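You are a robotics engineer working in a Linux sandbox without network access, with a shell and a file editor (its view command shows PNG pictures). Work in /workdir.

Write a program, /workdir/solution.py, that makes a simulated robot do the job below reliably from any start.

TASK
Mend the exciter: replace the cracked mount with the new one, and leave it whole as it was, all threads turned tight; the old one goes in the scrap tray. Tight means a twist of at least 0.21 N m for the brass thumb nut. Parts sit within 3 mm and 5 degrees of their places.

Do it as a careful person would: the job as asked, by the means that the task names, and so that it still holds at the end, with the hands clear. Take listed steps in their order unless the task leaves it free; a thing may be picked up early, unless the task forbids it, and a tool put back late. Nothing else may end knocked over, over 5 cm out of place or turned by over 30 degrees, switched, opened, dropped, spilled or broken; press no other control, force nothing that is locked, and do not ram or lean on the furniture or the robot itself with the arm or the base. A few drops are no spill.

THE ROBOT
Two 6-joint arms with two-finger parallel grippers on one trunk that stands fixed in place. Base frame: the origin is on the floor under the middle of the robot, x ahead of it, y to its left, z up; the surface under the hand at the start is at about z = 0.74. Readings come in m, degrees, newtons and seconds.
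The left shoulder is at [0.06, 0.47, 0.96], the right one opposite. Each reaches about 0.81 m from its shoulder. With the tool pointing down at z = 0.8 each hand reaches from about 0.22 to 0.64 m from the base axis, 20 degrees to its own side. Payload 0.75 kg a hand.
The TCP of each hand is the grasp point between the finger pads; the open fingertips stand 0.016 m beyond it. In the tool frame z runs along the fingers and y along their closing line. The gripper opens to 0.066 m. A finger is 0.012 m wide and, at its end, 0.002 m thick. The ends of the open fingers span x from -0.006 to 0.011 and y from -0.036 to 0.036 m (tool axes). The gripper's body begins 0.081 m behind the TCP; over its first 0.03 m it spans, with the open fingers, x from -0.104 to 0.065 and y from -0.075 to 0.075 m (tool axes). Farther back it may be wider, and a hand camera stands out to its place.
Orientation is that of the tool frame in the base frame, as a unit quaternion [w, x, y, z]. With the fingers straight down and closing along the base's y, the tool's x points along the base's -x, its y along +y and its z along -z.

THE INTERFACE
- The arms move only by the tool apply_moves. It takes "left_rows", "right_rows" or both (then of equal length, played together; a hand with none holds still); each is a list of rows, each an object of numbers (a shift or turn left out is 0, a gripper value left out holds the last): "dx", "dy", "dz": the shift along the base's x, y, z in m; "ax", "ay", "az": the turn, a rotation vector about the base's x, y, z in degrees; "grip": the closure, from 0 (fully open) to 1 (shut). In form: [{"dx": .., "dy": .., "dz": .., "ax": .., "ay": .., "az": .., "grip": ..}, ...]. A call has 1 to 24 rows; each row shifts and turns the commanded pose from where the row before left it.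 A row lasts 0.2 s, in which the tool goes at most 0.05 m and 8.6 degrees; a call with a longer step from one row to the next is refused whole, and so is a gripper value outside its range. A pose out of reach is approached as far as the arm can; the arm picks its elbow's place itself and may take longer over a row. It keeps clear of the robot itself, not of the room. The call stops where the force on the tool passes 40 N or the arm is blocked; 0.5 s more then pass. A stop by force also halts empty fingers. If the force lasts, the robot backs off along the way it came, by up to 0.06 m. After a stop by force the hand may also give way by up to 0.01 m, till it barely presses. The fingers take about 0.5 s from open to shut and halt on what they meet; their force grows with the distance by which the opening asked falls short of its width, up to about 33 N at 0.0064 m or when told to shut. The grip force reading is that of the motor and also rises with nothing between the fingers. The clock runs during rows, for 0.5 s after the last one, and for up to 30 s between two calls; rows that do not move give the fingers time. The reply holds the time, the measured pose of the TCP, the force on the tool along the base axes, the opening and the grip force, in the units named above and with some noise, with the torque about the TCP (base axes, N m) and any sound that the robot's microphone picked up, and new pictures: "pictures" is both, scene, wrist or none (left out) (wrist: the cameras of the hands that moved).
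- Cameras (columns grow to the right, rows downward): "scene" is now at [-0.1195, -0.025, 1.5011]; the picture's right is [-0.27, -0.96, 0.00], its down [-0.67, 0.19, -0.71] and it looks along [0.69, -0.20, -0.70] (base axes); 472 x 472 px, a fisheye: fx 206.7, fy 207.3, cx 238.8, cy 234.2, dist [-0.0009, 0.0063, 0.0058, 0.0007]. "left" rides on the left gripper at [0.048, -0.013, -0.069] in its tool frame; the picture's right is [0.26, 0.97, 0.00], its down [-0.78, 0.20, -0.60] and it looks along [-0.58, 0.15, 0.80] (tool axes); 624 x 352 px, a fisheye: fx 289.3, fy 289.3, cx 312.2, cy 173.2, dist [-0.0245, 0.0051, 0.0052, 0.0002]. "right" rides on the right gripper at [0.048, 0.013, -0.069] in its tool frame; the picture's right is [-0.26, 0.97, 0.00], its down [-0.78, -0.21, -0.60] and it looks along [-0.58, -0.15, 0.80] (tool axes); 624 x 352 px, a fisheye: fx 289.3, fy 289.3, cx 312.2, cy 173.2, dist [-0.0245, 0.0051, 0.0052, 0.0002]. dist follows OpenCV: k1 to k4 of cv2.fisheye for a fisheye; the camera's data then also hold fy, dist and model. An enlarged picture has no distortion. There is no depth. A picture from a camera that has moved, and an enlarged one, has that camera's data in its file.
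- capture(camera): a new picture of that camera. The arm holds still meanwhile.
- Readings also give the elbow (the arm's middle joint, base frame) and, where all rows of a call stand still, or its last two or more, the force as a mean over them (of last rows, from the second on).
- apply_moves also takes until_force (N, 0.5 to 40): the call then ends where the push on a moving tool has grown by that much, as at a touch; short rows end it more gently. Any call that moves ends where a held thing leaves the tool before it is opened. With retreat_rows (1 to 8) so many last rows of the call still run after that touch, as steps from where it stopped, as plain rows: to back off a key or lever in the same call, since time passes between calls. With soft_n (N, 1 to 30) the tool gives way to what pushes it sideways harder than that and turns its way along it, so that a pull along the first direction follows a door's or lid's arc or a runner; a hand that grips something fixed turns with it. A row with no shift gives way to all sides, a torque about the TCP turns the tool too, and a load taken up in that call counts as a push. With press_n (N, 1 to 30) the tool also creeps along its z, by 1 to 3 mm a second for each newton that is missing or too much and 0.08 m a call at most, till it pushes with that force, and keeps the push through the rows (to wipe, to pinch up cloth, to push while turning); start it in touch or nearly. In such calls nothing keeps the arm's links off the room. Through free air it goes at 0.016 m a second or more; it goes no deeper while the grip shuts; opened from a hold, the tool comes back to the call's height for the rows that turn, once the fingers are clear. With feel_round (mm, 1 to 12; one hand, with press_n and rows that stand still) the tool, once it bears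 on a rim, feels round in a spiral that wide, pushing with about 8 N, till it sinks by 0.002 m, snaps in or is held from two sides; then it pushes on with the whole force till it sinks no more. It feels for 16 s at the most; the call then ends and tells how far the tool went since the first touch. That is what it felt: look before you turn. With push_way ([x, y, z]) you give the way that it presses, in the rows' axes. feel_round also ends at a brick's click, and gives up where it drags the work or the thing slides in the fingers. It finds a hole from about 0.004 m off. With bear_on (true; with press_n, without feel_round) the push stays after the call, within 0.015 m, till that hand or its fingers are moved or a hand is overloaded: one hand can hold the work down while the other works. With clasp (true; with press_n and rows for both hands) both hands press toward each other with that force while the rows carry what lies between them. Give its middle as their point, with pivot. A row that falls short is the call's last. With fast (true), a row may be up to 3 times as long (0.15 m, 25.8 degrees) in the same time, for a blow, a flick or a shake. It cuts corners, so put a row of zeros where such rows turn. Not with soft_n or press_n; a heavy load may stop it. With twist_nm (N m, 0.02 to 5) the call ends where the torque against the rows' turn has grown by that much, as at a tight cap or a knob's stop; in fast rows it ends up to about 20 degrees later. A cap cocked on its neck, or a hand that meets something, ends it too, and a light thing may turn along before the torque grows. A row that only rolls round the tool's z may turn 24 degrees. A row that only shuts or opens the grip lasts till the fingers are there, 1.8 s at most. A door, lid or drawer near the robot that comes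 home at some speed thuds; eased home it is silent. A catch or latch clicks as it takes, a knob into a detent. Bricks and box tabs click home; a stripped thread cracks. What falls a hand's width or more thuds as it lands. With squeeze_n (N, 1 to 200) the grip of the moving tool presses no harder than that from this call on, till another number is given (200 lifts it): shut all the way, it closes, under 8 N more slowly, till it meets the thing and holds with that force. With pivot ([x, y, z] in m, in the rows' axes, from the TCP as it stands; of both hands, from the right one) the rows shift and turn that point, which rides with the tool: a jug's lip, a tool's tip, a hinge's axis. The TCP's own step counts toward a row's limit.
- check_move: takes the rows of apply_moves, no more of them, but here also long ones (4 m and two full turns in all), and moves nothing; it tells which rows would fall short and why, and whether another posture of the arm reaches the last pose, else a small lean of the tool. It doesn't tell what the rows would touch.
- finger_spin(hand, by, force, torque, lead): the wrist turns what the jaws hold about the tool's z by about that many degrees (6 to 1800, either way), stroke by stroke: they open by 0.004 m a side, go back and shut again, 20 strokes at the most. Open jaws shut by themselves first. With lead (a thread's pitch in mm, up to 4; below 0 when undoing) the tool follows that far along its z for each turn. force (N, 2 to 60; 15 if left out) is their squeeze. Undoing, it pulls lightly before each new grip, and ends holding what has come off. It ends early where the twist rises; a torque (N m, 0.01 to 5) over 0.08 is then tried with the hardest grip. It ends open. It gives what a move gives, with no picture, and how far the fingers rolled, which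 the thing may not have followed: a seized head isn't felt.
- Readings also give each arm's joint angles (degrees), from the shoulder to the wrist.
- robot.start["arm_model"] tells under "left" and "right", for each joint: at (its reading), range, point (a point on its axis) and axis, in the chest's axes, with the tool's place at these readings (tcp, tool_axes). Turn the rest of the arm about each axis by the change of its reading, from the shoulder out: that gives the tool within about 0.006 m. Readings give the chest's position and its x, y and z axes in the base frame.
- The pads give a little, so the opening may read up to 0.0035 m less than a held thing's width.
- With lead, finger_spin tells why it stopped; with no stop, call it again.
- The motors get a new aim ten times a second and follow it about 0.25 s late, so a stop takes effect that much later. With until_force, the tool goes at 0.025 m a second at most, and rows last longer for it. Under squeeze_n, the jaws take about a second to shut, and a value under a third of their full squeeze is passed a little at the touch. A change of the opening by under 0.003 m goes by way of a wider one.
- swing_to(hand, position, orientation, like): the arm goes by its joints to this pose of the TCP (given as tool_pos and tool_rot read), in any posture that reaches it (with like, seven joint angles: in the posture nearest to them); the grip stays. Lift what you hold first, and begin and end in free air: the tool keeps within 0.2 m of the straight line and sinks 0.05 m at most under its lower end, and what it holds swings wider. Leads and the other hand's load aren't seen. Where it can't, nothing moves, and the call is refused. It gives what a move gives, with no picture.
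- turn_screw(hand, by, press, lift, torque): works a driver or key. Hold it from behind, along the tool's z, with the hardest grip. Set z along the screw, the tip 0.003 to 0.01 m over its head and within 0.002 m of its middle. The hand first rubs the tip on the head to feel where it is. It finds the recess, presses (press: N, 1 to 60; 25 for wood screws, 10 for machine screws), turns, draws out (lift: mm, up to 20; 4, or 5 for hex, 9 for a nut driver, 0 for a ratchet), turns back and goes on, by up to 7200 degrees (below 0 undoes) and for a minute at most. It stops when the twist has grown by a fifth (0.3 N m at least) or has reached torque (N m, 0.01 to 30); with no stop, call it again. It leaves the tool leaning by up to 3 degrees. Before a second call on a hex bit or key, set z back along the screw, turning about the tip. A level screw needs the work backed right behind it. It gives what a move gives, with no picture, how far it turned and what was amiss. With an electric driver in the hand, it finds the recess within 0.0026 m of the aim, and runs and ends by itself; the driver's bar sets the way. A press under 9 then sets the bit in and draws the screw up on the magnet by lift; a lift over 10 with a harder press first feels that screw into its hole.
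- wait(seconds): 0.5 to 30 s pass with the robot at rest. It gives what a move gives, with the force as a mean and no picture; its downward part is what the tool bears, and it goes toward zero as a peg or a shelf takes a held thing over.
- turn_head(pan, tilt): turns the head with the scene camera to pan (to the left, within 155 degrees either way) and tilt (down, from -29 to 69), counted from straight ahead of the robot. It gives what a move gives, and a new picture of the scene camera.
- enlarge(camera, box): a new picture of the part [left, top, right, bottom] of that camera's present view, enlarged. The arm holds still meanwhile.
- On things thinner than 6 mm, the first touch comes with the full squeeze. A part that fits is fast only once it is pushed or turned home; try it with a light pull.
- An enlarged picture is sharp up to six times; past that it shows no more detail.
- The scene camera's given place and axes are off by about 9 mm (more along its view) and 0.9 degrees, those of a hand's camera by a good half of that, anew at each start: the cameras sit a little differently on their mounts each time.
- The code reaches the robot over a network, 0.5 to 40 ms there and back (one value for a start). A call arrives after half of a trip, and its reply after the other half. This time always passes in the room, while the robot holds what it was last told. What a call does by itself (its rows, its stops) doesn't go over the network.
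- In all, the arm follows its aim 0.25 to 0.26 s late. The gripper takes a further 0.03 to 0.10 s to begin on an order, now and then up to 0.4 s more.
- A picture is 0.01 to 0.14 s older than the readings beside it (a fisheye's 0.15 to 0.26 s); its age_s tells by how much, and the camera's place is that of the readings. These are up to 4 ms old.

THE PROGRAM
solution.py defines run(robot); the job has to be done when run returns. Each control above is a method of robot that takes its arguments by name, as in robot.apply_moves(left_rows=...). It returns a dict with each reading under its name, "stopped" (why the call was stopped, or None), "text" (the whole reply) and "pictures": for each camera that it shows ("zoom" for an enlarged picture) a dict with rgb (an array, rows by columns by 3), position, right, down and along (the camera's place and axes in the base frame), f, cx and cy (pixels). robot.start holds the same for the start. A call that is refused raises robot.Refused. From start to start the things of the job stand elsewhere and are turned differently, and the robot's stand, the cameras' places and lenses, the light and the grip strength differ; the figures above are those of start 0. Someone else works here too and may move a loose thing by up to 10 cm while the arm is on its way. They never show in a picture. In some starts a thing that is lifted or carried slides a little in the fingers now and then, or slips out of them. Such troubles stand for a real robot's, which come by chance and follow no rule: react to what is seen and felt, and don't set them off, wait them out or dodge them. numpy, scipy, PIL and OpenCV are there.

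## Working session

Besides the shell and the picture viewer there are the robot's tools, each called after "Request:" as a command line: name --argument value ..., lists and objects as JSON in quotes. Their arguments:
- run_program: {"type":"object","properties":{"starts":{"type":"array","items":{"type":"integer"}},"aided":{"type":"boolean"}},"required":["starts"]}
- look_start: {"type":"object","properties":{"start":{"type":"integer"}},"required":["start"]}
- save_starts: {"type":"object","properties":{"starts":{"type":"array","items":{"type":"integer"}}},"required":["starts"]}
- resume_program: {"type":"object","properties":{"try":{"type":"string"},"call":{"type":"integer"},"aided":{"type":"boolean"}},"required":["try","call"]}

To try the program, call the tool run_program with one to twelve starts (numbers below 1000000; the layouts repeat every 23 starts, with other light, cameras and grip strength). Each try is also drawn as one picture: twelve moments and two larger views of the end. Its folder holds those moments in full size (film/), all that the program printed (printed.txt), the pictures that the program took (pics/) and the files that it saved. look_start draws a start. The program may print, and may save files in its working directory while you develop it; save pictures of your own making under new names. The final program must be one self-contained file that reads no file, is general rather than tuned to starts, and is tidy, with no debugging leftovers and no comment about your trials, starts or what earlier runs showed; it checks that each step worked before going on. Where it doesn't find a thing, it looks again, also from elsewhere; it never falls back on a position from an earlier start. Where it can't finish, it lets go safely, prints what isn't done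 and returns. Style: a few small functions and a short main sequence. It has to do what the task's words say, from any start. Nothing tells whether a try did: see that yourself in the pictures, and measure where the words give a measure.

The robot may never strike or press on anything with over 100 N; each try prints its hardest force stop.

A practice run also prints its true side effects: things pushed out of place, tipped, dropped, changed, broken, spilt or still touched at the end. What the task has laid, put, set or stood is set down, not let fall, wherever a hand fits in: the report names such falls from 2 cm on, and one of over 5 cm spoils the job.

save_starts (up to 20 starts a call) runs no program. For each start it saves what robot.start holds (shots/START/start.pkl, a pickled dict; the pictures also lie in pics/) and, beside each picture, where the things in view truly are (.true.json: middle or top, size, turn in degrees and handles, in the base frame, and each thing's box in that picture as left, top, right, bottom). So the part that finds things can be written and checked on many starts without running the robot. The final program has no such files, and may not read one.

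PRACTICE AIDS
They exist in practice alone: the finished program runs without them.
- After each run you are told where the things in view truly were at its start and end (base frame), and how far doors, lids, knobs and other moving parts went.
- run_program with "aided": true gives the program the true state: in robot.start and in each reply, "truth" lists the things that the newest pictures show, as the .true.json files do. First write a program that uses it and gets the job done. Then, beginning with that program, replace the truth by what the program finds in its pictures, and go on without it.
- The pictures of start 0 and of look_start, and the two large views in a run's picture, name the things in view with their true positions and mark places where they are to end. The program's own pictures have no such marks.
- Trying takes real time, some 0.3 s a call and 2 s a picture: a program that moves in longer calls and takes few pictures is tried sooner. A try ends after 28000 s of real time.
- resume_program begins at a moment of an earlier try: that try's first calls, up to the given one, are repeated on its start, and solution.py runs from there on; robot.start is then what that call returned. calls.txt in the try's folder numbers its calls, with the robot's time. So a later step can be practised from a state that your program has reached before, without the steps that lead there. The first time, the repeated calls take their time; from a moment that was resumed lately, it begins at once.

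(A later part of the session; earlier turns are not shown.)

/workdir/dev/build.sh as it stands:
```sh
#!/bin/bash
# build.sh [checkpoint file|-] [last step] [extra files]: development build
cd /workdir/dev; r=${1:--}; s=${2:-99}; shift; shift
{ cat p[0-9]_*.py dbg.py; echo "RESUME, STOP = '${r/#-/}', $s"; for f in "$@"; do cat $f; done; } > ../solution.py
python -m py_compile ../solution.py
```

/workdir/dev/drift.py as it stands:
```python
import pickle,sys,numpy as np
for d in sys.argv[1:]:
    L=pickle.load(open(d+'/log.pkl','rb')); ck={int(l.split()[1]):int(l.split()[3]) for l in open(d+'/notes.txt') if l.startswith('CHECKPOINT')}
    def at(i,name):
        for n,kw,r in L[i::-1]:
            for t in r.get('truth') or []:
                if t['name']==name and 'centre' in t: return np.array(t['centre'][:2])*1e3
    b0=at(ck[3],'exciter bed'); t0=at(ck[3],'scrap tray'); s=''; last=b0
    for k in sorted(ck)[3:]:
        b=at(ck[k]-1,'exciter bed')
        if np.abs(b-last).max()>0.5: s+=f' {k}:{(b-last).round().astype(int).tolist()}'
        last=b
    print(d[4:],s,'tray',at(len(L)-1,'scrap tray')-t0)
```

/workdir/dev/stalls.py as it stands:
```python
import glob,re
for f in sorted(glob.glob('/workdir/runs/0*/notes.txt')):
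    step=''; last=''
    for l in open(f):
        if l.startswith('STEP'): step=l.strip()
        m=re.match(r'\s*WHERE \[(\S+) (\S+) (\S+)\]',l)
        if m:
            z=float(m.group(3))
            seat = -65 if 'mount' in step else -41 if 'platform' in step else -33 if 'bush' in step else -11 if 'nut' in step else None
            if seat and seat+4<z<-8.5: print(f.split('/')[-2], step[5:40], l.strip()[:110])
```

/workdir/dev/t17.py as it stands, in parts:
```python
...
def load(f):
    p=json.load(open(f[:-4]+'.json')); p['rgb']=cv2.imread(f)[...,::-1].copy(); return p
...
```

```bash
cd /workdir/runs; grep TROUBLE 036_*/notes.txt 03[3-5]_*/notes.txt | cut -c1-170 | awk '{c[$0]++} END {for (k in c) print c[k], k}' | sort -k2 | head -50; cd ../dev; ./build.sh - 99; cp ../solution.py build037.txt
```

```text
1 034_start0/notes.txt:TROUBLE put_on the left hand was stopped in row 10 (left hand): the held thing left the tool; the commanded pose is now the measured one
1 034_start0/notes.txt:TROUBLE put_on the left hand was stopped in row 14 (left hand): the held thing left the tool; the commanded pose is now the measured one
1 034_start12/notes.txt:TROUBLE put_on the left hand was stopped in row 14 (left hand): the held thing left the tool; the commanded pose is now the measured one
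10 034_start13/notes.txt:TROUBLE tighten the bed is not where it was
1 034_start3/notes.txt:TROUBLE put_on the platform does not come up
1 035_start13/notes.txt:TROUBLE take_off the left hand was stopped in row 9 (left hand): the held thing left the tool; the commanded pose is now the measured one
9 035_start13/notes.txt:TROUBLE take_off the left nut is not where it was
1 036_start1/notes.txt:TROUBLE take_off the left hand was stopped in row 8 (left hand): the held thing left the tool; the commanded pose is now the measured one
3 036_start1/notes.txt:TROUBLE take_off the platform is not to be seen
1 036_start13/notes.txt:TROUBLE put_on the left nut is not where it was
1 036_start14/notes.txt:TROUBLE put_on the left hand was stopped in row 8 (left hand): the held thing left the tool; the commanded pose is now the measured one
1 036_start14/notes.txt:TROUBLE put_on the right hand was stopped in row 14 (right hand): the held thing left the tool; the commanded pose is now the measured one
1 036_start16/notes.txt:TROUBLE put_on the platform does not go down
1 036_start19/notes.txt:TROUBLE put_on the right bush does not go on
2 036_start19/notes.txt:TROUBLE put_on the right nut does not go on
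1 036_start2/notes.txt:TROUBLE put_on the left hand was stopped in row 8 (left hand): the held thing left the tool; the commanded pose is now the measured one
8 036_start4/notes.txt:TROUBLE put_on a pose is out of the left arm's reach
1 036_start4/notes.txt:TROUBLE put_on the left hand was stopped in row 11 (left hand): the force on the tool passed its limit at 40 N (the readings are from after the stop)
1 036_start4/notes.txt:TROUBLE put_on the left hand was stopped in row 8 (left hand): the held thing left the tool; the commanded pose is now the measured one
1 036_start4/notes.txt:TROUBLE put_on the platform does not go down
```

Request:
run_program --starts '[4,16,19,1,0,3,5,6,8,12,15,17]' --aided true

```text
start 4: the program ran to its end; ended at 1578 s after 766 calls; force stops 0; side effects: none; picture: runs/037_start4/film.png
truly, at the start (base frame, m): exciter bed middle [0.495, 0.015, 0.791], turned -90.0 degrees; motor platform middle [0.495, 0.015, 0.817], turned -90.0 degrees; mount middle [0.381, 0.269, 0.759], turned 67.0 degrees; top bush middle [0.495, 0.093, 0.805], turned -90.0 degrees; mount middle [0.495, -0.063, 0.778], turned -90.0 degrees; top bush middle [0.495, -0.063, 0.805], turned -90.0 degrees; brass thumb nut middle [0.495, 0.093, 0.82], turned -90.0 degrees; brass thumb nut middle [0.495, -0.063, 0.82], turned -90.0 degrees; cracked mount middle [0.495, 0.093, 0.778], turned -90.0 degrees; scrap tray top [0.47, -0.23, 0.756], turned -90.0 degrees; exciter repair board middle [0.53, 0.015, 0.746], turned -90.0 degrees; scrap tray middle [0.47, -0.23, 0.767], turned -90.0 degrees
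truly, at the end (base frame, m): exciter bed middle [0.501, 0.014, 0.791], turned -91.0 degrees; motor platform middle [0.502, 0.014, 0.817], turned -91.0 degrees; top bush middle [0.502, 0.092, 0.805], turned -53.0 degrees; mount middle [0.5, -0.064, 0.778], turned -91.0 degrees; brass thumb nut middle [0.502, 0.092, 0.82], turned -141.0 degrees; cracked mount middle [0.469, -0.228, 0.768], turned -143.0 degrees; scrap tray top [0.472, -0.229, 0.756], turned -90.0 degrees; scrap tray middle [0.472, -0.229, 0.767], turned -90.0 degrees
all done

start 16: the program ran to its end; ended at 1624 s after 806 calls; force stops 0; side effects: none; picture: runs/037_start16/film.png
truly, at the start (base frame, m): exciter bed middle [0.491, 0.032, 0.791], turned -92.0 degrees; motor platform middle [0.491, 0.032, 0.817], turned -92.0 degrees; mount middle [0.38, 0.297, 0.758], turned 54.0 degrees; top bush middle [0.493, 0.11, 0.805], turned -92.0 degrees; mount middle [0.488, -0.046, 0.778], turned -92.0 degrees; top bush middle [0.488, -0.046, 0.805], turned -92.0 degrees; brass thumb nut middle [0.493, 0.11, 0.82], turned -92.0 degrees; brass thumb nut middle [0.488, -0.046, 0.82], turned -92.0 degrees; cracked mount middle [0.493, 0.11, 0.778], turned -92.0 degrees; scrap tray top [0.456, -0.212, 0.756], turned -92.0 degrees; scrap tray middle [0.456, -0.212, 0.767], turned -92.0 degrees; exciter repair board middle [0.526, 0.031, 0.746], turned -92.0 degrees
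truly, at the end (base frame, m): exciter bed middle [0.499, 0.033, 0.791], turned -91.0 degrees; motor platform middle [0.5, 0.032, 0.817], turned -91.0 degrees; mount middle [0.501, 0.11, 0.778], turned 134.0 degrees; top bush middle [0.501, 0.11, 0.805], turned -93.0 degrees; brass thumb nut middle [0.501, 0.111, 0.82], turned -150.0 degrees; cracked mount middle [0.46, -0.211, 0.768], turned -131.0 degrees; scrap tray top [0.46, -0.21, 0.756], turned -92.0 degrees; scrap tray middle [0.46, -0.21, 0.767], turned -92.0 degrees
TROUBLE put_on the new mount is not where it was
all done

start 19: the program ran to its end; ended at 1609 s after 770 calls; force stops 0; side effects: none; picture: runs/037_start19/film.png
truly, at the start (base frame, m): exciter bed middle [0.495, 0.015, 0.791], turned -90.0 degrees; motor platform middle [0.495, 0.015, 0.817], turned -90.0 degrees; mount middle [0.384, 0.275, 0.76], turned 60.0 degrees; top bush middle [0.495, 0.093, 0.805], turned -90.0 degrees; mount middle [0.495, -0.063, 0.778], turned -90.0 degrees; top bush middle [0.495, -0.063, 0.805], turned -90.0 degrees; brass thumb nut middle [0.495, 0.093, 0.82], turned -90.0 degrees; brass thumb nut middle [0.495, -0.063, 0.82], turned -90.0 degrees; cracked mount middle [0.495, 0.093, 0.778], turned -90.0 degrees; scrap tray top [0.47, -0.23, 0.756], turned -90.0 degrees; scrap tray middle [0.47, -0.23, 0.767], turned -90.0 degrees; exciter repair board middle [0.53, 0.015, 0.746], turned -90.0 degrees
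truly, at the end (base frame, m): exciter bed middle [0.5, 0.015, 0.791], turned -90.0 degrees; motor platform middle [0.501, 0.015, 0.817], turned -90.0 degrees; mount middle [0.5, 0.093, 0.778], turned 32.0 degrees; top bush middle [0.5, 0.093, 0.805], turned -89.0 degrees; mount middle [0.5, -0.063, 0.778], turned -90.0 degrees; top bush middle [0.501, -0.062, 0.805], turned -88.0 degrees; brass thumb nut middle [0.5, 0.093, 0.82], turned -142.0 degrees; brass thumb nut middle [0.501, -0.063, 0.82], turned 136.0 degrees; cracked mount middle [0.475, -0.228, 0.768], turned -130.0 degrees; scrap tray top [0.473, -0.229, 0.756], turned -90.0 degrees; scrap tray middle [0.473, -0.229, 0.767], turned -90.0 degrees
all done

start 1: the program ran to its end; ended at 1526 s after 742 calls; force stops 0; side effects: none; picture: runs/037_start1/film.png
truly, at the start (base frame, m): exciter bed middle [0.494, 0.021, 0.791], turned -92.0 degrees; motor platform middle [0.494, 0.021, 0.817], turned -92.0 degrees; mount middle [0.393, 0.286, 0.761], turned -104.0 degrees; top bush middle [0.496, 0.099, 0.805], turned -92.0 degrees; mount middle [0.492, -0.057, 0.778], turned -92.0 degrees; top bush middle [0.492, -0.057, 0.805], turned -92.0 degrees; brass thumb nut middle [0.496, 0.099, 0.82], turned -92.0 degrees; brass thumb nut middle [0.492, -0.057, 0.82], turned -92.0 degrees; cracked mount middle [0.496, 0.099, 0.778], turned -92.0 degrees; scrap tray top [0.462, -0.223, 0.756], turned -92.0 degrees; scrap tray middle [0.462, -0.223, 0.767], turned -92.0 degrees; exciter repair board middle [0.529, 0.02, 0.746], turned -92.0 degrees
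truly, at the end (base frame, m): exciter bed middle [0.498, 0.023, 0.791], turned -91.0 degrees; motor platform middle [0.498, 0.022, 0.817], turned -92.0 degrees; mount middle [0.5, 0.1, 0.778], turned -134.0 degrees; top bush middle [0.5, 0.1, 0.805], turned -89.0 degrees; brass thumb nut middle [0.5, 0.101, 0.82], turned 52.0 degrees; cracked mount middle [0.464, -0.22, 0.768], turned -132.0 degrees; scrap tray top [0.464, -0.222, 0.756], turned -91.0 degrees; scrap tray middle [0.464, -0.222, 0.767], turned -91.0 degrees
TROUBLE put_on the left bush is not where it was
all done

start 0: the program ran to its end; ended at 1710 s after 857 calls; force stops 0; side effects: none; picture: runs/037_start0/film.png
truly, at the start (base frame, m): exciter bed middle [0.495, -0.085, 0.791], turned -90.0 degrees; motor platform middle [0.495, -0.085, 0.817], turned -90.0 degrees; mount middle [0.381, 0.117, 0.759], turned -5.0 degrees; top bush middle [0.495, -0.007, 0.805], turned -90.0 degrees; mount middle [0.495, -0.163, 0.778], turned -90.0 degrees; top bush middle [0.495, -0.163, 0.805], turned -90.0 degrees; brass thumb nut middle [0.495, -0.007, 0.82], turned -90.0 degrees; brass thumb nut middle [0.495, -0.163, 0.82], turned -90.0 degrees; cracked mount middle [0.495, -0.007, 0.778], turned -90.0 degrees; scrap tray top [0.47, -0.33, 0.756], turned -90.0 degrees; scrap tray middle [0.47, -0.33, 0.767], turned -90.0 degrees; exciter repair board middle [0.53, -0.085, 0.746], turned -90.0 degrees
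truly, at the end (base frame, m): exciter bed middle [0.5, -0.083, 0.791], turned -90.0 degrees; motor platform middle [0.501, -0.082, 0.817], turned -90.0 degrees; mount middle [0.5, -0.005, 0.778], turned -26.0 degrees; top bush middle [0.501, -0.005, 0.805], turned -92.0 degrees; top bush middle [0.501, -0.16, 0.805], turned -88.0 degrees; brass thumb nut middle [0.5, -0.005, 0.82], turned 0.0 degrees; brass thumb nut middle [0.501, -0.161, 0.82], turned 173.0 degrees; cracked mount middle [0.474, -0.329, 0.768], turned -147.0 degrees; scrap tray top [0.473, -0.328, 0.756], turned -90.0 degrees; scrap tray middle [0.473, -0.328, 0.767], turned -90.0 degrees
TROUBLE put_on the left bush is not where it was
all done

start 3: the program ran to its end; ended at 1523 s after 758 calls; force stops 0; side effects: none; picture: runs/037_start3/film.png
truly, at the start (base frame, m): exciter bed middle [0.495, 0.015, 0.791], turned -90.0 degrees; motor platform middle [0.495, 0.015, 0.817], turned -90.0 degrees; mount middle [0.398, 0.285, 0.764], turned -51.0 degrees; top bush middle [0.495, 0.093, 0.805], turned -90.0 degrees; mount middle [0.495, -0.063, 0.778], turned -90.0 degrees; brass thumb nut middle [0.495, 0.093, 0.82], turned -90.0 degrees; cracked mount middle [0.495, 0.093, 0.778], turned -90.0 degrees; scrap tray top [0.47, -0.23, 0.756], turned -90.0 degrees; exciter repair board middle [0.53, 0.015, 0.746], turned -90.0 degrees
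truly, at the end (base frame, m): exciter bed middle [0.503, 0.015, 0.791], turned -89.0 degrees; motor platform middle [0.504, 0.014, 0.817], turned -89.0 degrees; top bush middle [0.502, 0.093, 0.805], turned -90.0 degrees; mount middle [0.504, -0.063, 0.778], turned -89.0 degrees; brass thumb nut middle [0.502, 0.093, 0.82], turned -172.0 degrees; cracked mount middle [0.468, -0.229, 0.768], turned -147.0 degrees; scrap tray top [0.472, -0.23, 0.756], turned -90.0 degrees; scrap tray middle [0.472, -0.23, 0.767], turned -90.0 degrees
all done

start 5: the program ran to its end; ended at 1594 s after 776 calls; force stops 0; side effects: none; picture: runs/037_start5/film.png
truly, at the start (base frame, m): exciter bed middle [0.49, 0.025, 0.791], turned -91.0 degrees; motor platform middle [0.49, 0.025, 0.817], turned -91.0 degrees; mount middle [0.423, 0.294, 0.764], turned 13.0 degrees; top bush middle [0.492, 0.103, 0.805], turned -91.0 degrees; mount middle [0.489, -0.053, 0.778], turned -91.0 degrees; top bush middle [0.489, -0.053, 0.805], turned -91.0 degrees; brass thumb nut middle [0.492, 0.103, 0.82], turned -91.0 degrees; brass thumb nut middle [0.489, -0.053, 0.82], turned -91.0 degrees; cracked mount middle [0.492, 0.103, 0.778], turned -91.0 degrees; scrap tray top [0.46, -0.219, 0.756], turned -91.0 degrees; exciter repair board middle [0.525, 0.024, 0.746], turned -91.0 degrees; scrap tray middle [0.46, -0.219, 0.767], turned -91.0 degrees
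truly, at the end (base frame, m): exciter bed middle [0.499, 0.026, 0.791], turned -91.0 degrees; motor platform middle [0.499, 0.025, 0.817], turned -91.0 degrees; mount middle [0.5, 0.104, 0.778], turned -15.0 degrees; top bush middle [0.5, 0.104, 0.805], turned -91.0 degrees; mount middle [0.497, -0.052, 0.778], turned -91.0 degrees; brass thumb nut middle [0.5, 0.104, 0.82], turned 131.0 degrees; cracked mount middle [0.463, -0.217, 0.768], turned -148.0 degrees; scrap tray top [0.463, -0.218, 0.756], turned -91.0 degrees; scrap tray middle [0.463, -0.218, 0.767], turned -91.0 degrees
TROUBLE put_on the left hand was stopped in row 8 (left hand): the held thing left the tool; the commande
all done

start 6: the program ran to its end; ended at 1613 s after 794 calls; force stops 0; side effects: none; picture: runs/037_start6/film.png
truly, at the start (base frame, m): exciter bed middle [0.493, 0.014, 0.791], turned -90.0 degrees; motor platform middle [0.493, 0.014, 0.817], turned -90.0 degrees; mount middle [0.392, 0.273, 0.764], turned 158.0 degrees; top bush middle [0.492, 0.092, 0.805], turned -90.0 degrees; mount middle [0.493, -0.064, 0.778], turned -90.0 degrees; top bush middle [0.493, -0.064, 0.805], turned -90.0 degrees; brass thumb nut middle [0.492, 0.092, 0.82], turned -90.0 degrees; brass thumb nut middle [0.493, -0.064, 0.82], turned -90.0 degrees; cracked mount middle [0.492, 0.092, 0.778], turned -90.0 degrees; scrap tray top [0.469, -0.232, 0.756], turned -90.0 degrees; scrap tray middle [0.469, -0.232, 0.767], turned -90.0 degrees; exciter repair board middle [0.528, 0.014, 0.746], turned -90.0 degrees
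truly, at the end (base frame, m): exciter bed middle [0.5, 0.014, 0.791], turned -90.0 degrees; motor platform middle [0.501, 0.013, 0.817], turned -90.0 degrees; top bush middle [0.499, 0.092, 0.805], turned -108.0 degrees; mount middle [0.5, -0.064, 0.778], turned -90.0 degrees; brass thumb nut middle [0.5, 0.092, 0.82], turned 178.0 degrees; cracked mount middle [0.468, -0.23, 0.768], turned -127.0 degrees; scrap tray top [0.471, -0.23, 0.756], turned -90.0 degrees; scrap tray middle [0.471, -0.23, 0.767], turned -90.0 degrees
all done

start 8: the program ran to its end; ended at 1601 s after 785 calls; force stops 0; side effects: none; picture: runs/037_start8/film.png
truly, at the start (base frame, m): exciter bed middle [0.492, 0.024, 0.791], turned -90.0 degrees; motor platform middle [0.492, 0.024, 0.817], turned -90.0 degrees; mount middle [0.453, 0.277, 0.764], turned -54.0 degrees; mount middle [0.491, -0.054, 0.778], turned -90.0 degrees; top bush middle [0.491, -0.054, 0.805], turned -90.0 degrees; brass thumb nut middle [0.491, -0.054, 0.82], turned -90.0 degrees; scrap tray top [0.465, -0.221, 0.756], turned -90.0 degrees; scrap tray middle [0.465, -0.221, 0.767], turned -90.0 degrees; exciter repair board middle [0.527, 0.024, 0.746], turned -90.0 degrees
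truly, at the end (base frame, m): exciter bed middle [0.502, 0.024, 0.791], turned -90.0 degrees; motor platform middle [0.503, 0.023, 0.817], turned -90.0 degrees; top bush middle [0.503, 0.101, 0.805], turned -91.0 degrees; mount middle [0.502, -0.054, 0.778], turned -90.0 degrees; top bush middle [0.502, -0.054, 0.805], turned -104.0 degrees; brass thumb nut middle [0.503, 0.102, 0.82], turned -78.0 degrees; cracked mount middle [0.472, -0.219, 0.768], turned -128.0 degrees; scrap tray top [0.469, -0.219, 0.756], turned -90.0 degrees; scrap tray middle [0.469, -0.219, 0.767], turned -90.0 degrees
all done

start 12: the program ran to its end; ended at 1737 s after 888 calls; force stops 0; side effects: none; picture: runs/037_start12/film.png
truly, at the start (base frame, m): exciter bed middle [0.553, 0.139, 0.791], turned -91.0 degrees; motor platform middle [0.553, 0.139, 0.817], turned -91.0 degrees; mount middle [0.48, 0.4, 0.764], turned 108.0 degrees; top bush middle [0.554, 0.217, 0.805], turned -91.0 degrees; mount middle [0.552, 0.061, 0.778], turned -91.0 degrees; top bush middle [0.552, 0.061, 0.805], turned -91.0 degrees; brass thumb nut middle [0.554, 0.217, 0.82], turned -91.0 degrees; brass thumb nut middle [0.552, 0.061, 0.82], turned -91.0 degrees; cracked mount middle [0.554, 0.217, 0.778], turned -91.0 degrees; scrap tray top [0.523, -0.106, 0.756], turned -91.0 degrees; scrap tray middle [0.523, -0.106, 0.767], turned -91.0 degrees; exciter repair board middle [0.588, 0.138, 0.746], turned -91.0 degrees
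truly, at the end (base frame, m): exciter bed middle [0.556, 0.138, 0.791], turned -93.0 degrees; motor platform middle [0.556, 0.138, 0.817], turned -93.0 degrees; mount middle [0.56, 0.216, 0.778], turned 48.0 degrees; top bush middle [0.56, 0.216, 0.805], turned -95.0 degrees; mount middle [0.552, 0.061, 0.778], turned -93.0 degrees; top bush middle [0.552, 0.06, 0.805], turned -73.0 degrees; brass thumb nut middle [0.559, 0.216, 0.82], turned -117.0 degrees; brass thumb nut middle [0.552, 0.061, 0.82], turned 1.0 degrees; cracked mount middle [0.524, -0.103, 0.768], turned 147.0 degrees; scrap tray top [0.526, -0.105, 0.756], turned -91.0 degrees
TROUBLE put_on the left hand was stopped in row 14 (left hand): the held thing left the tool; the command
all done

start 15: the program ran to its end; ended at 1512 s after 768 calls; force stops 0; side effects: none; picture: runs/037_start15/film.png
truly, at the start (base frame, m): exciter bed middle [0.494, -0.011, 0.791], turned -89.0 degrees; motor platform middle [0.494, -0.011, 0.817], turned -89.0 degrees; mount middle [0.441, 0.282, 0.764], turned 23.0 degrees; top bush middle [0.492, 0.067, 0.805], turned -89.0 degrees; mount middle [0.496, -0.089, 0.778], turned -89.0 degrees; top bush middle [0.496, -0.089, 0.805], turned -89.0 degrees; brass thumb nut middle [0.492, 0.067, 0.82], turned -89.0 degrees; brass thumb nut middle [0.496, -0.089, 0.82], turned -89.0 degrees; cracked mount middle [0.492, 0.067, 0.778], turned -89.0 degrees; scrap tray top [0.474, -0.256, 0.756], turned -89.0 degrees; exciter repair board middle [0.529, -0.01, 0.746], turned -89.0 degrees; scrap tray middle [0.474, -0.256, 0.767], turned -89.0 degrees
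truly, at the end (base frame, m): exciter bed middle [0.499, -0.01, 0.791], turned -89.0 degrees; motor platform middle [0.5, -0.011, 0.817], turned -89.0 degrees; top bush middle [0.498, 0.067, 0.805], turned -90.0 degrees; mount middle [0.5, -0.088, 0.778], turned -89.0 degrees; brass thumb nut middle [0.498, 0.068, 0.82], turned 124.0 degrees; cracked mount middle [0.478, -0.256, 0.768], turned -131.0 degrees; scrap tray top [0.477, -0.255, 0.756], turned -89.0 degrees; scrap tray middle [0.477, -0.255, 0.767], turned -89.0 degrees
all done

start 17: the program ran to its end; ended at 1518 s after 758 calls; force stops 0; side effects: none; picture: runs/037_start17/film.png
truly, at the start (base frame, m): exciter bed middle [0.495, 0.023, 0.791], turned -89.0 degrees; motor platform middle [0.495, 0.023, 0.817], turned -89.0 degrees; mount middle [0.448, 0.288, 0.764], turned 84.0 degrees; top bush middle [0.493, 0.101, 0.805], turned -89.0 degrees; mount middle [0.497, -0.055, 0.778], turned -89.0 degrees; top bush middle [0.497, -0.055, 0.805], turned -89.0 degrees; brass thumb nut middle [0.493, 0.101, 0.82], turned -89.0 degrees; brass thumb nut middle [0.497, -0.055, 0.82], turned -89.0 degrees; cracked mount middle [0.493, 0.101, 0.778], turned -89.0 degrees; scrap tray top [0.476, -0.223, 0.756], turned -89.0 degrees; scrap tray middle [0.476, -0.223, 0.767], turned -89.0 degrees; exciter repair board middle [0.53, 0.024, 0.746], turned -89.0 degrees
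truly, at the end (base frame, m): exciter bed middle [0.502, 0.024, 0.791], turned -88.0 degrees; motor platform middle [0.503, 0.024, 0.817], turned -88.0 degrees; mount middle [0.5, 0.102, 0.778], turned 71.0 degrees; top bush middle [0.5, 0.102, 0.805], turned -89.0 degrees; mount middle [0.505, -0.054, 0.778], turned -88.0 degrees; brass thumb nut middle [0.499, 0.102, 0.82], turned -165.0 degrees; cracked mount middle [0.48, -0.221, 0.768], turned -115.0 degrees; scrap tray top [0.479, -0.221, 0.756], turned -89.0 degrees; scrap tray middle [0.479, -0.221, 0.767], turned -89.0 degrees
all done
```

View /workdir/runs/037_start8/film.png

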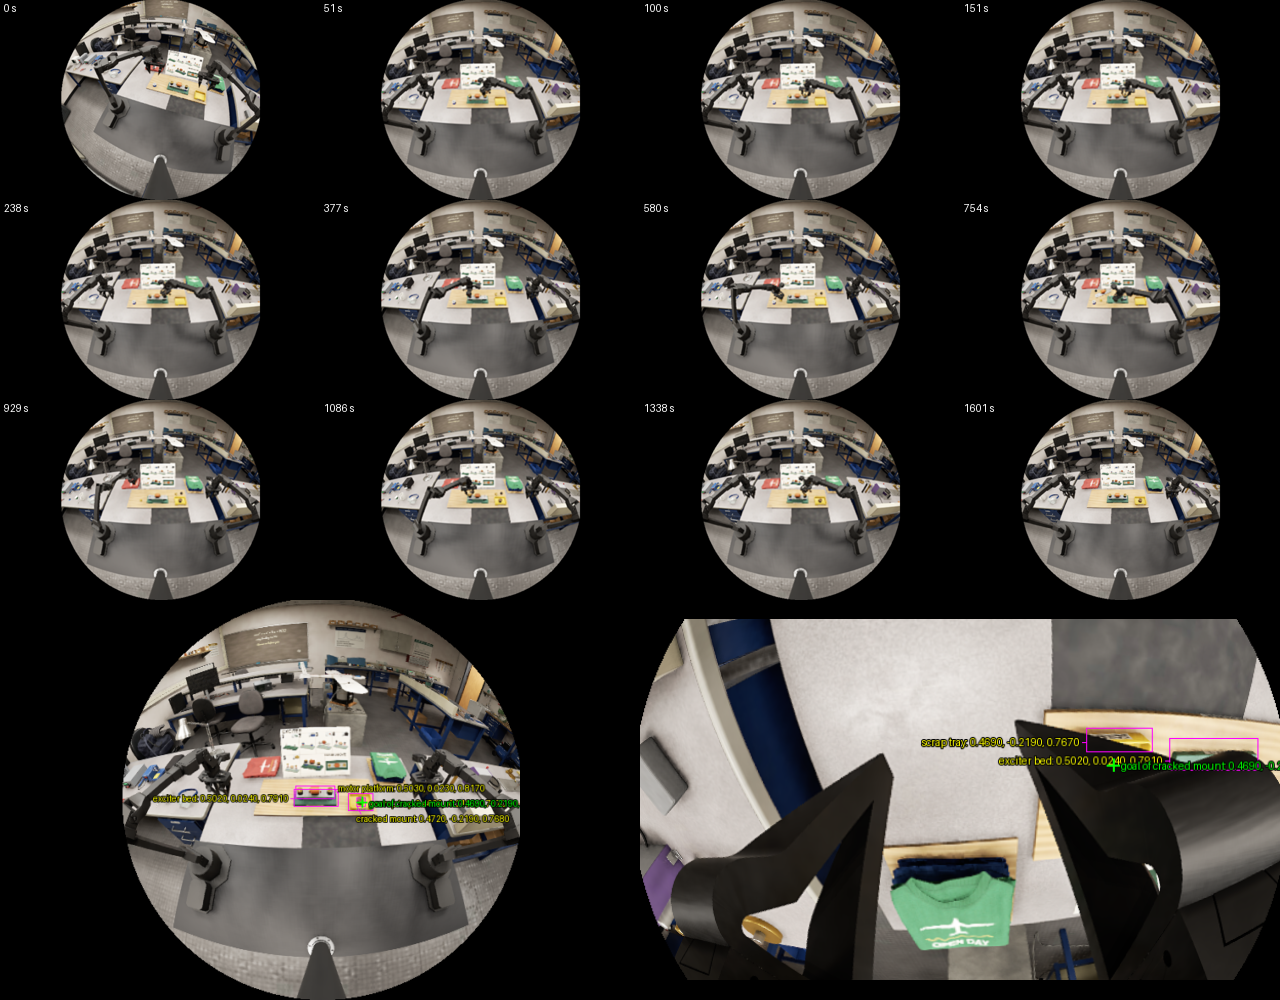

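```bash
cd /workdir/runs; python ../dev/feels.py 037_* | head -30; python ../dev/stalls.py | grep 037; python ../dev/drift.py 037_* | cut -c1-200; grep -h NIP 037_*/notes.txt | tr '\n' ' '
```

```text
mount quick 6 pre [1.0 0.2]+-[0.3 0.4] land [-1.8  0.1 -1.3]+-[1.1 0.2 1.2] end [-1.5 -0.1 -5.0]+-[0.4 0.2 0.8]
mount slow 7 pre [1.9 0.2]+-[0.7 0.3] land [-0.1 -0.0 -0.3]+-[0.4 0.4 1.0] end [ -1.2  -0.1 -13.6]+-[ 0.3  0.3 20.4]
mount fail 1 pre [ 2.6 -0.3]+-[0.0 0.0] land [-0.7 -0.4  0.0]+-[0.0 0.0 0.0] end [1.5 0.0 0.7]+-[0.0 0.0 0.0]
bush quick 18 pre [1.2 0.1]+-[0.4 0.4] land [-1.2  0.1 -1.0]+-[0.8 0.4 1.2] end [-1.1  0.4 -4.5]+-[0.4 0.4 1.1]
bush slow 6 pre [1.6 0.1]+-[0.6 0.5] land [-0.5 -0.2 -0.2]+-[0.5 0.3 0.3] end [-1.5  0.1 -5.1]+-[0.5 0.4 0.5]
nut quick 23 pre [ 1.4 -0.1]+-[0.5 0.3] land [-1.2  0.1 -1.3]+-[0.7 0.3 0.8] end [-1.0  0.2 -5.0]+-[0.3 0.4 0.8]
nut slow 1 pre [0.8 0.3]+-[0.0 0.0] land [-0.1  0.2 -0.1]+-[0.0 0.0 0.0] end [-0.9 -0.0 -4.8]+-[0.0 0.0 0.0]
platform quick 13 pre [-0.4  0.2]+-[1.2 0.4] land [-1.3  0.3 -1.7]+-[1.2 0.3 1.1] end [-1.9  0.2 -7.0]+-[0.7 0.7 6.4]
platform slow 1 pre [ 0.4 -0.6]+-[0.0 0.0] land [-1.5 -0.4 -1.5]+-[0.0 0.0 0.0] end [  0.1  -0.6 -29.5]+-[0.0 0.0 0.0]
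mount 15 9 [ 2.6 -0.3] [-0.7 -0.4  0.0] [1.5 0.0 0.7] 0
037_start0 11 put on the new mount WHERE [1.4 -1.1 -60.9] [0.7 -1.0] 159.26 F [-11.7 14.1 6.2] gap 36.20 915.20
037_start0 12 put on the platform WHERE [0.6 0.2 -21.9] [-0.6 -4.6] -0.07 F [4.0 2.2 4.5] gap 40.30 987.60
037_start1 12 put on the platform WHERE [-0.4 0.5 -29.8] [0.2 -0.0] -0.09 F [9.8 -7.5 -4.3] gap 40.10 889.70
037_start12 12 put on the platform WHERE [0.8 0.4 -28.6] [0.0 -0.1] -0.29 F [-14.5 9.4 -1.5] gap 40.30 984.90
037_start15 12 put on the platform WHERE [0.7 0.8 -25.4] [0.6 -2.5] 0.08 F [4.3 -3.6 -2.2] gap 40.30 893.40
037_start16 12 put on the platform WHERE [-0.8 0.0 -29.1] [-0.1 -0.0] -0.24 F [0.7 -0.3 -0.8] gap 40.10 961.80
037_start17 12 put on the platform WHERE [0.9 0.1 -26.8] [-0.1 -0.4] -0.10 F [0.7 -0.4 -0.7] gap 40.10 902.10
037_start19 12 put on the platform WHERE [0.8 0.3 -27.6] [-0.4 0.0] 0.08 F [-4.7 3.1 -0.8] gap 40.20 970.60
037_start3 12 put on the platform WHERE [1.0 0.0 -16.2] [-0.4 -0.3] 0.10 F [6.9 -2.9 5.9] gap 40.20 881.10
037_start3 12 put on the platform WHERE [1.0 0.6 -28.9] [-1.7 0.7] 0.16 F [7.4 -4.7 -3.0] gap 40.20 887.00
037_start4 12 put on the platform WHERE [0.0 0.3 -27.2] [-0.1 0.1] 0.01 F [-4.3 3.9 -6.5] gap 40.10 966.70
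037_start5 12 put on the platform WHERE [-0.5 1.2 -28.8] [1.4 -0.9] -0.25 F [6.4 -7.1 -4.4] gap 40.20 961.80
037_start6 12 put on the platform WHERE [-0.1 -0.7 -17.2] [0.7 -0.0] 0.11 F [5.0 -4.1 6.7] gap 40.10 913.30
037_start6 12 put on the platform WHERE [-0.4 -0.5 -29.5] [-0.7 0.7] 0.04 F [8.9 -6.5 -4.2] gap 40.10 920.60
037_start8 12 put on the platform WHERE [0.1 0.1 -30.8] [-0.4 0.5] -0.11 F [10.6 -9.2 -4.9] gap 40.50 894.30
start0  4:[2, 2] 6:[1, 0] 10:[-1, -1] 12:[1, 1] 13:[1, -1] 15:[1, 1] tray [3. 2.]
start1  4:[0, 1] 6:[2, 0] 7:[-1, 0] 15:[1, 0] 18:[2, 1] tray [2. 1.]
start12  4:[1, -1] 5:[-1, 0] 6:[2, 0] 15:[2, 0] 18:[-1, 0] tray [3. 1.]
start15  4:[1, 1] 5:[-1, 0] 6:[2, -1] 8:[-1, 2] 11:[0, -1] 12:[1, -1] 15:[0, 1] 16:[0, -1] 18:[3, 1] tray [3. 1.]
start16  4:[0, 1] 6:[2, -1] 8:[0, 1] 11:[0, -1] 15:[1, 0] 18:[5, 1] tray [4. 2.]
start17  4:[0, 1] 6:[3, 0] 7:[-1, 0] 12:[1, 0] 18:[4, 0] tray [3. 2.]
start19  4:[0, 1] 5:[0, -1] 6:[1, 0] 15:[1, 0] 18:[3, 0] tray [3. 1.]
start3  6:[2, -1] 10:[0, 1] 12:[0, -1] 15:[1, 0] 18:[5, 1] tray [2. 0.]
start4  4:[1, 1] 5:[-1, -1] 6:[3, 0] 8:[-1, 1] 10:[0, -1] 15:[1, 0] 17:[-1, -1] 18:[4, 0] tray [2. 1.]
start5  4:[1, 1] 6:[3, -1] 8:[0, 1] 11:[0, -1] 15:[1, 1] 18:[4, 0] tray [3. 1.]
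start6  6:[3, 0] 10:[-1, 0] 12:[0, -1] 13:[1, 0] 15:[1, 0] 16:[-1, 0] 18:[4, 1] tray [2. 2.]
start8  4:[1, 1] 6:[3, -1] 15:[1, 0] 16:[1, 0] 18:[4, 0] tray [4. 2.]
NIP 0.39 NIP 0.36 NIP 0.37 NIP 0.38 NIP 0.35 NIP 0.29 NIP 0.38 NIP 0.37 NIP 0.43 NIP 0.38 NIP 0.35 NIP 0.35 NIP 0.36 NIP 0.36 NIP 0.34 NIP 0.34 NIP 0.45 NIP 0.34 NIP 0.36 NIP 0.36 NIP 0.37 NIP 0.28 NIP 0.33 NIP 0.41 NIP 0.35 NIP 0.29 NIP 0.42 
```

```bash
cd /workdir/runs
for r in 037_start16 037_start1 037_start0; do echo == $r; grep -B7 -A14 'TROUBLE' $r/notes.txt | grep -v ' mv \|settle' | cut -c1-150; done; python - <<'EOF'
import pickle,numpy as np
L=pickle.load(open('/workdir/runs/037_start8/log.pkl','rb'))
last={}
for n,kw,o in L:
    for t in o.get('truth') or []:
        if t['name'] in('scrap tray','exciter repair board') and 'centre' in t:
            p=tuple(np.round(np.array(t['centre'])*1e3,1))
            if last.get(t['name'])!=p: print(o.get('clock'),t['name'],p,t.get('yaw'))
            last[t['name']]=p
EOF
```

```text
== 037_start16
look left [-0.1 0.8 -0.4 -0.1 -0.1 0.1] 0.78
  locate new mount [-8.7 -0.6 -4.8 0.4 -9.0 0.1] -> [-125.1 260.4 -8.3] 0.13
  locate new mount [24.4 -10.0 12.9 10.7 4.3 1.4] -> [-91.9 251.0 9.4] 0.16
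  shot 57
TROUBLE put_on the new mount is not where it was
  seek new mount 0.06 0.31 [-98.4 245.8 9.9] 34.96
  seek new mount 0.07 0.19 [-103.7 244.2 8.4] 90.24
  seek new mount 0.07 0.18 [-139.0 269.2 9.3] 87.23
  seek new mount 0.07 0.08 [-144.8 297.9 7.0] 87.77
  seek new mount 0.08 0.17 [-91.9 248.1 9.2] 18.17
  shot 58
  seek new mount 0.30 0.38 [-164.2 341.7 -4.2] 23.62
  seek new mount 0.33 0.38 [-165.5 355.9 -3.6] 23.02
  seek new mount 0.34 0.40 [-174.8 342.0 8.3] 92.08
  seek new mount 0.34 0.35 [-162.4 343.3 1.2] 20.80
  seek new mount 0.52 0.96 [-160.5 352.8 -12.0] 0.00
== 037_start1
PLAN left bush [2.9 78.8 79.1] 5.35 left 15 -24.51 -37.83
look left [-1.2 0.2 -0.7 0.2 -0.0 -0.2] 0.74
  locate left bush [-0.1 -0.6 0.0 0.0 -0.0 0.0] -> [-30.0 239.4 -0.2] 0.03
  locate left bush [12.1 -19.3 0.2 0.0 0.0 0.0] -> [-17.7 220.6 0.0] 0.07
  shot 78
TROUBLE put_on the left bush is not where it was
  seek left bush 0.03 0.34 [-17.2 194.0 11.7] 28.68
  seek left bush 0.03 0.10 [-54.8 199.9 19.6] 23.83
  seek left bush 0.03 0.18 [-21.4 207.4 15.2] 87.74
  seek left bush 0.04 0.17 [11.3 248.7 20.3] 88.77
  seek left bush 0.04 0.25 [-8.0 214.9 6.6] 26.99
  shot 79
  seek left bush 0.40 0.42 [-61.6 150.4 6.6] 23.48
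  seek left bush 0.41 0.63 [-69.9 150.1 15.9] 92.42
  seek left bush 0.42 0.45 [-61.3 159.0 6.6] 22.94
  seek left bush 0.48 0.43 [-60.6 152.4 5.0] 26.55
  seek left bush 0.51 0.98 [-57.1 156.1 -0.0] 0.00
== 037_start0
look left [-0.1 -1.1 -1.7 0.5 -0.5 -0.0] 0.70
  locate left bush [-0.4 -0.1 -0.0 0.0 -0.0 -0.0] -> [52.4 228.4 -0.2] 0.03
  locate left bush [-6.6 17.1 -0.1 -0.0 -0.0 -0.0] -> [46.1 245.6 -0.3] 0.04
  shot 76
TROUBLE put_on the left bush is not where it was
  seek left bush 0.03 0.14 [85.0 228.0 30.8] 87.27
  seek left bush 0.04 0.16 [89.4 228.2 18.4] 85.94
  seek left bush 0.04 0.05 [14.6 199.1 19.2] 86.61
  seek left bush 0.05 0.40 [84.3 262.7 6.6] 37.03
  seek left bush 0.06 0.19 [11.6 191.0 14.9] 87.41
  shot 77
  seek left bush 0.29 0.43 [135.7 249.1 6.9] 24.06
  seek left bush 0.29 0.47 [218.5 134.9 2.8] 93.55
  seek left bush 0.29 0.50 [125.8 243.9 14.8] 86.95
  seek left bush 0.38 0.46 [136.0 244.3 7.7] 23.93
  seek left bush 0.40 0.96 [142.0 246.2 -0.0] 0.00
2.2 scrap tray (np.float64(465.0), np.float64(-221.0), np.float64(767.0)) -90.0
2.2 exciter repair board (np.float64(527.0), np.float64(24.0), np.float64(746.0)) -90.0
200.0 scrap tray (np.float64(465.0), np.float64(-220.0), np.float64(767.0)) -90.0
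402.4 scrap tray (np.float64(465.0), np.float64(-221.0), np.float64(767.0)) -90.0
780.2 scrap tray (np.float64(468.0), np.float64(-219.0), np.float64(767.0)) -90.0
1097.8 exciter repair board (np.float64(528.0), np.float64(24.0), np.float64(746.0)) -90.0
1254.3 scrap tray (np.float64(469.0), np.float64(-219.0), np.float64(767.0)) -90.0
1272.2 scrap tray (np.float64(468.0), np.float64(-219.0), np.float64(767.0)) -90.0
1277.7 scrap tray (np.float64(469.0), np.float64(-219.0), np.float64(767.0)) -90.0
1330.3 scrap tray (np.float64(468.0), np.float64(-219.0), np.float64(767.0)) -90.0
1332.1 scrap tray (np.float64(469.0), np.float64(-219.0), np.float64(767.0)) -90.0
```

```bash
cd /workdir/runs; cat ../dev/over.py; python ../dev/over.py 037_* | cut -c1-220; grep -n -i "moving part\|went\|turned" 037_start8/printed.txt | head; ls 037_start8 | grep -v '^s[0-9]\|^ck'
```

```text
# how far past 6 turns each nut was screwed, from the live truth
import pickle, sys, numpy as np
for d in sys.argv[1:]:
    L=pickle.load(open(d+'/log.pkl','rb')); hist={1:[], -1:[]}
    for n,kw,r in L:
        T=r.get('truth') or []; bed=[t for t in T if t['name']=='exciter bed']
        if not bed: continue
        b=bed[0]
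        for t in T:
            if t['name']!='brass thumb nut': continue
            dx,dy=np.array(t['centre'][:2])-b['centre'][:2]
            if abs(np.hypot(dx,dy)-0.078)<0.003 and t['centre'][2]>0.815: hist[1 if dy>0 else -1].append((0,t['centre'][2],(t['yaw']-b['yaw'])%360))
    for s,h in hist.items():
        k=max([i for i,x in enumerate(h) if x[1]>0.83], default=None)
        if k is None: continue
        h=h[k+1:]; y=np.array([x[2] for x in h]); dd=-((np.diff(y)+180)%360-180)
        k0=next((i for i,v in enumerate(dd) if v>20), None)
        if k0 is None: continue
        c=np.cumsum(dd[k0:])-2160; u=[int(v) for i,v in enumerate(c) if v>-70 and (i==0 or v!=c[i-1])]
        print(d,'left' if s>0 else 'right','pre',int(dd[:k0].sum()),'past 6 turns:',u)
037_start0 left pre 0 past 6 turns: [-18, 2, 10, 14, 19, 18, 19]
037_start0 right pre 0 past 6 turns: [5, 12, 16, 20]
037_start1 left pre 0 past 6 turns: [3, 4, 14, 17, 22, 21, 22]
037_start1 right pre 0 past 6 turns: [3, 12, 16, 21, 23, 24]
037_start12 left pre 0 past 6 turns: [1, 13, 17, 22, 21]
037_start12 right pre 0 past 6 turns: [-49, 2, 6, 11, 15, 16, 15, 17, 21, 25]
037_start15 left pre 0 past 6 turns: [3, 29, 30, 34, 39, 38, 39, 38]
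037_start15 right pre 0 past 6 turns: [4, 14, 18, 23]
037_start16 left pre 0 past 6 turns: [-62, 13, 17, 21, 22, 21, 22, 21, 22]
037_start16 right pre 0 past 6 turns: [3, 12, 15, 20, 23]
037_start17 left pre 1 past 6 turns: [-1, 3, 6, 11, 14, 13, 14]
037_start17 right pre 1 past 6 turns: [2, 29, 30, 34, 37]
037_start19 left pre 1 past 6 turns: [-56, 8, 12, 17, 22, 21, 22, 21]
037_start19 right pre 0 past 6 turns: [4, 13, 17, 21]
037_start3 left pre 0 past 6 turns: [4, 12, 16, 21, 20, 21, 20, 21]
037_start3 right pre 0 past 6 turns: [5, 17, 16, 20, 24]
037_start4 left pre 0 past 6 turns: [-8, 12, 17, 21, 22, 21]
037_start4 right pre 0 past 6 turns: [3, 14, 17, 22]
037_start5 left pre 0 past 6 turns: [3, 4, 22, 27, 31, 30, 31]
037_start5 right pre 0 past 6 turns: [3, 15, 19, 23]
037_start6 left pre 0 past 6 turns: [2, 7, 12, 17, 21, 25, 26, 29, 28, 29]
037_start6 right pre 0 past 6 turns: [5, 14, 18, 22]
037_start8 left pre 0 past 6 turns: [3, 8, 13, 16, 17, 16]
037_start8 right pre 0 past 6 turns: [2, 7, 8, 12, 16, 20, 21, 25]
calls.txt
film
film.png
log.pkl
notes.txt
pics
printed.txt
solution.py
```

```bash
cd /workdir/runs; for r in 037_start17 037_start8; do echo == $r; awk '/STEP 15/,/STEP 16/' $r/notes.txt | grep 'stroke\|gripped\|nipped\|NIP\|TRUE\|GAUGE' | tail -32 | sed 's/tip \[[^]]*\] z \[[^]]*\]//' | cut -c1-170 | paste - - | cut -c1-230; done
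```

```text
== 037_start17
  stroke l  F [7.7 -11.5 7.9] Tz 0.08 gap 27.70 9.70 q6 -47.1 t 1147.7 	     TRUE bed [498.0 24.0] -89.00 nut 822.00 21.00
  stroke l  F [8.0 -8.0 6.8] Tz 0.09 gap 27.70 9.60 q6 -46.3 t 1155.3 	     TRUE bed [498.0 24.0] -89.00 nut 822.00 292.00
  GAUGE left nut 0.61	  stroke l  F [-1.3 -0.7 1.2] Tz 0.04 gap 27.80 10.20 q6 -45.7 t 1164.9 
     TRUE bed [498.0 24.0] -89.00 nut 821.00 202.00	  stroke l  F [3.3 -4.7 4.4] Tz 0.08 gap 27.60 9.50 q6 -46.6 t 1172.1 
     TRUE bed [498.0 24.0] -89.00 nut 821.00 111.00	  stroke l  F [-1.9 1.0 2.4] Tz 0.08 gap 27.60 9.40 q6 -46.8 t 1178.2 
     TRUE bed [498.0 24.0] -89.00 nut 821.00 21.00	  stroke l  F [-10.3 8.8 -0.2] Tz -0.15 gap 28.00 11.30 q6 -40.1 t 1187.0 ['stopped in row 14 (left hand): the torque grew by the amount asked; the commanded pose is now 
     TRUE bed [498.0 24.0] -89.00 nut 820.00 298.00	  GAUGE left nut -0.63
  gripped l  F [-13.5 13.1 0.6] Tz -0.09 gap 29.00 32.40 q6 24.2 t 1196.2 	     TRUE bed [498.0 24.0] -89.00 nut 820.00 298.00
  nipped 0.21 l  F [-3.2 2.1 -4.8] Tz 0.19 gap 29.00 31.60 q6 20.3 t 1198.1 	     TRUE bed [498.0 24.0] -89.00 nut 820.00 294.00
  nipped 0.17 l  F [8.4 -6.7 -0.4] Tz 0.17 gap 28.40 31.70 q6 14.8 t 1200.1 	     TRUE bed [498.0 24.0] -89.00 nut 820.00 294.00
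  nipped 0.08 l  F [-2.0 1.5 -3.2] Tz 0.08 gap 28.10 32.30 q6 9.0 t 1202.0 	     TRUE bed [498.0 24.0] -89.00 nut 820.00 294.00
  nipped 0.01 l  F [-4.8 3.1 -3.1] Tz 0.02 gap 27.30 32.40 q6 3.5 t 1204.0 	     TRUE bed [498.0 24.0] -89.00 nut 820.00 294.00
  nipped 0.28 l  F [-3.1 1.0 -2.7] Tz 0.28 gap 27.20 31.40 q6 -0.6 t 1206.0 	     TRUE bed [498.0 24.0] -89.00 nut 820.00 291.00
  nipped 0.31 l  F [10.1 -11.6 3.4] Tz 0.34 gap 26.90 31.70 q6 -5.7 t 1207.9 	     TRUE bed [498.0 24.0] -89.00 nut 820.00 286.00
  nipped 0.35 l  F [-13.4 8.3 -6.5] Tz 0.36 gap 26.90 31.70 q6 -10.4 t 1209.9 	     TRUE bed [498.0 24.0] -89.00 nut 820.00 283.00
NIP 0.35	  GAUGE left nut -1.14
== 037_start8
     TRUE bed [497.0 24.0] -92.00 nut 823.00 114.00	  GAUGE left nut 2.83
  stroke l  F [-12.2 8.9 -0.1] Tz 0.08 gap 27.70 10.20 q6 -51.5 t 1136.2 	     TRUE bed [497.0 24.0] -92.00 nut 823.00 25.00
  stroke l  F [-4.7 1.8 2.8] Tz 0.07 gap 27.60 9.30 q6 -52.4 t 1143.5 	     TRUE bed [497.0 24.0] -92.00 nut 823.00 294.00
  stroke l  F [6.6 -6.3 2.0] Tz 0.08 gap 27.30 9.80 q6 -51.7 t 1154.0 	     TRUE bed [497.0 24.0] -92.00 nut 822.00 204.00
  stroke l  F [-5.0 2.1 2.0] Tz 0.04 gap 27.70 9.80 q6 -51.8 t 1163.3 	     TRUE bed [497.0 24.0] -92.00 nut 822.00 114.00
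  stroke l  F [-1.3 -0.1 0.2] Tz 0.02 gap 27.40 9.80 q6 -52.2 t 1171.0 	     TRUE bed [497.0 24.0] -92.00 nut 822.00 23.00
  GAUGE left nut 1.58	  stroke l  F [-0.3 -0.7 0.8] Tz 0.06 gap 27.40 9.90 q6 -51.5 t 1181.2 
     TRUE bed [497.0 24.0] -92.00 nut 821.00 294.00	  stroke l  F [0.0 0.0 2.3] Tz 0.05 gap 27.60 10.00 q6 -51.9 t 1189.2 
     TRUE bed [497.0 24.0] -92.00 nut 821.00 204.00	  stroke l  F [-1.0 -0.2 -0.1] Tz 0.04 gap 27.50 9.80 q6 -52.2 t 1196.5 
     TRUE bed [497.0 24.0] -92.00 nut 821.00 114.00	  stroke l  F [-6.4 6.0 0.2] Tz -0.08 gap 27.70 10.40 q6 -51.8 t 1204.8 ['stopped in row 14 (left hand): the torque grew by the amount asked; the commanded pose is now th
     TRUE bed [497.0 24.0] -92.00 nut 820.00 25.00	  GAUGE left nut 0.37
  gripped l  F [-1.6 0.1 -0.5] Tz 0.05 gap 28.60 32.80 q6 18.1 t 1213.9 	     TRUE bed [497.0 24.0] -92.00 nut 820.00 25.00
  nipped 0.16 l  F [-5.3 4.5 -1.7] Tz 0.17 gap 28.60 33.20 q6 13.1 t 1215.9 	     TRUE bed [497.0 24.0] -92.00 nut 820.00 20.00
  nipped 0.26 l  F [12.4 -12.0 5.4] Tz 0.27 gap 28.60 32.50 q6 8.5 t 1217.8 	     TRUE bed [497.0 24.0] -92.00 nut 820.00 15.00
  nipped 0.35 l  F [-7.8 5.7 -5.3] Tz 0.33 gap 28.60 33.20 q6 3.9 t 1219.8 	     TRUE bed [497.0 24.0] -92.00 nut 820.00 12.00
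NIP 0.35	  GAUGE left nut -0.21
```

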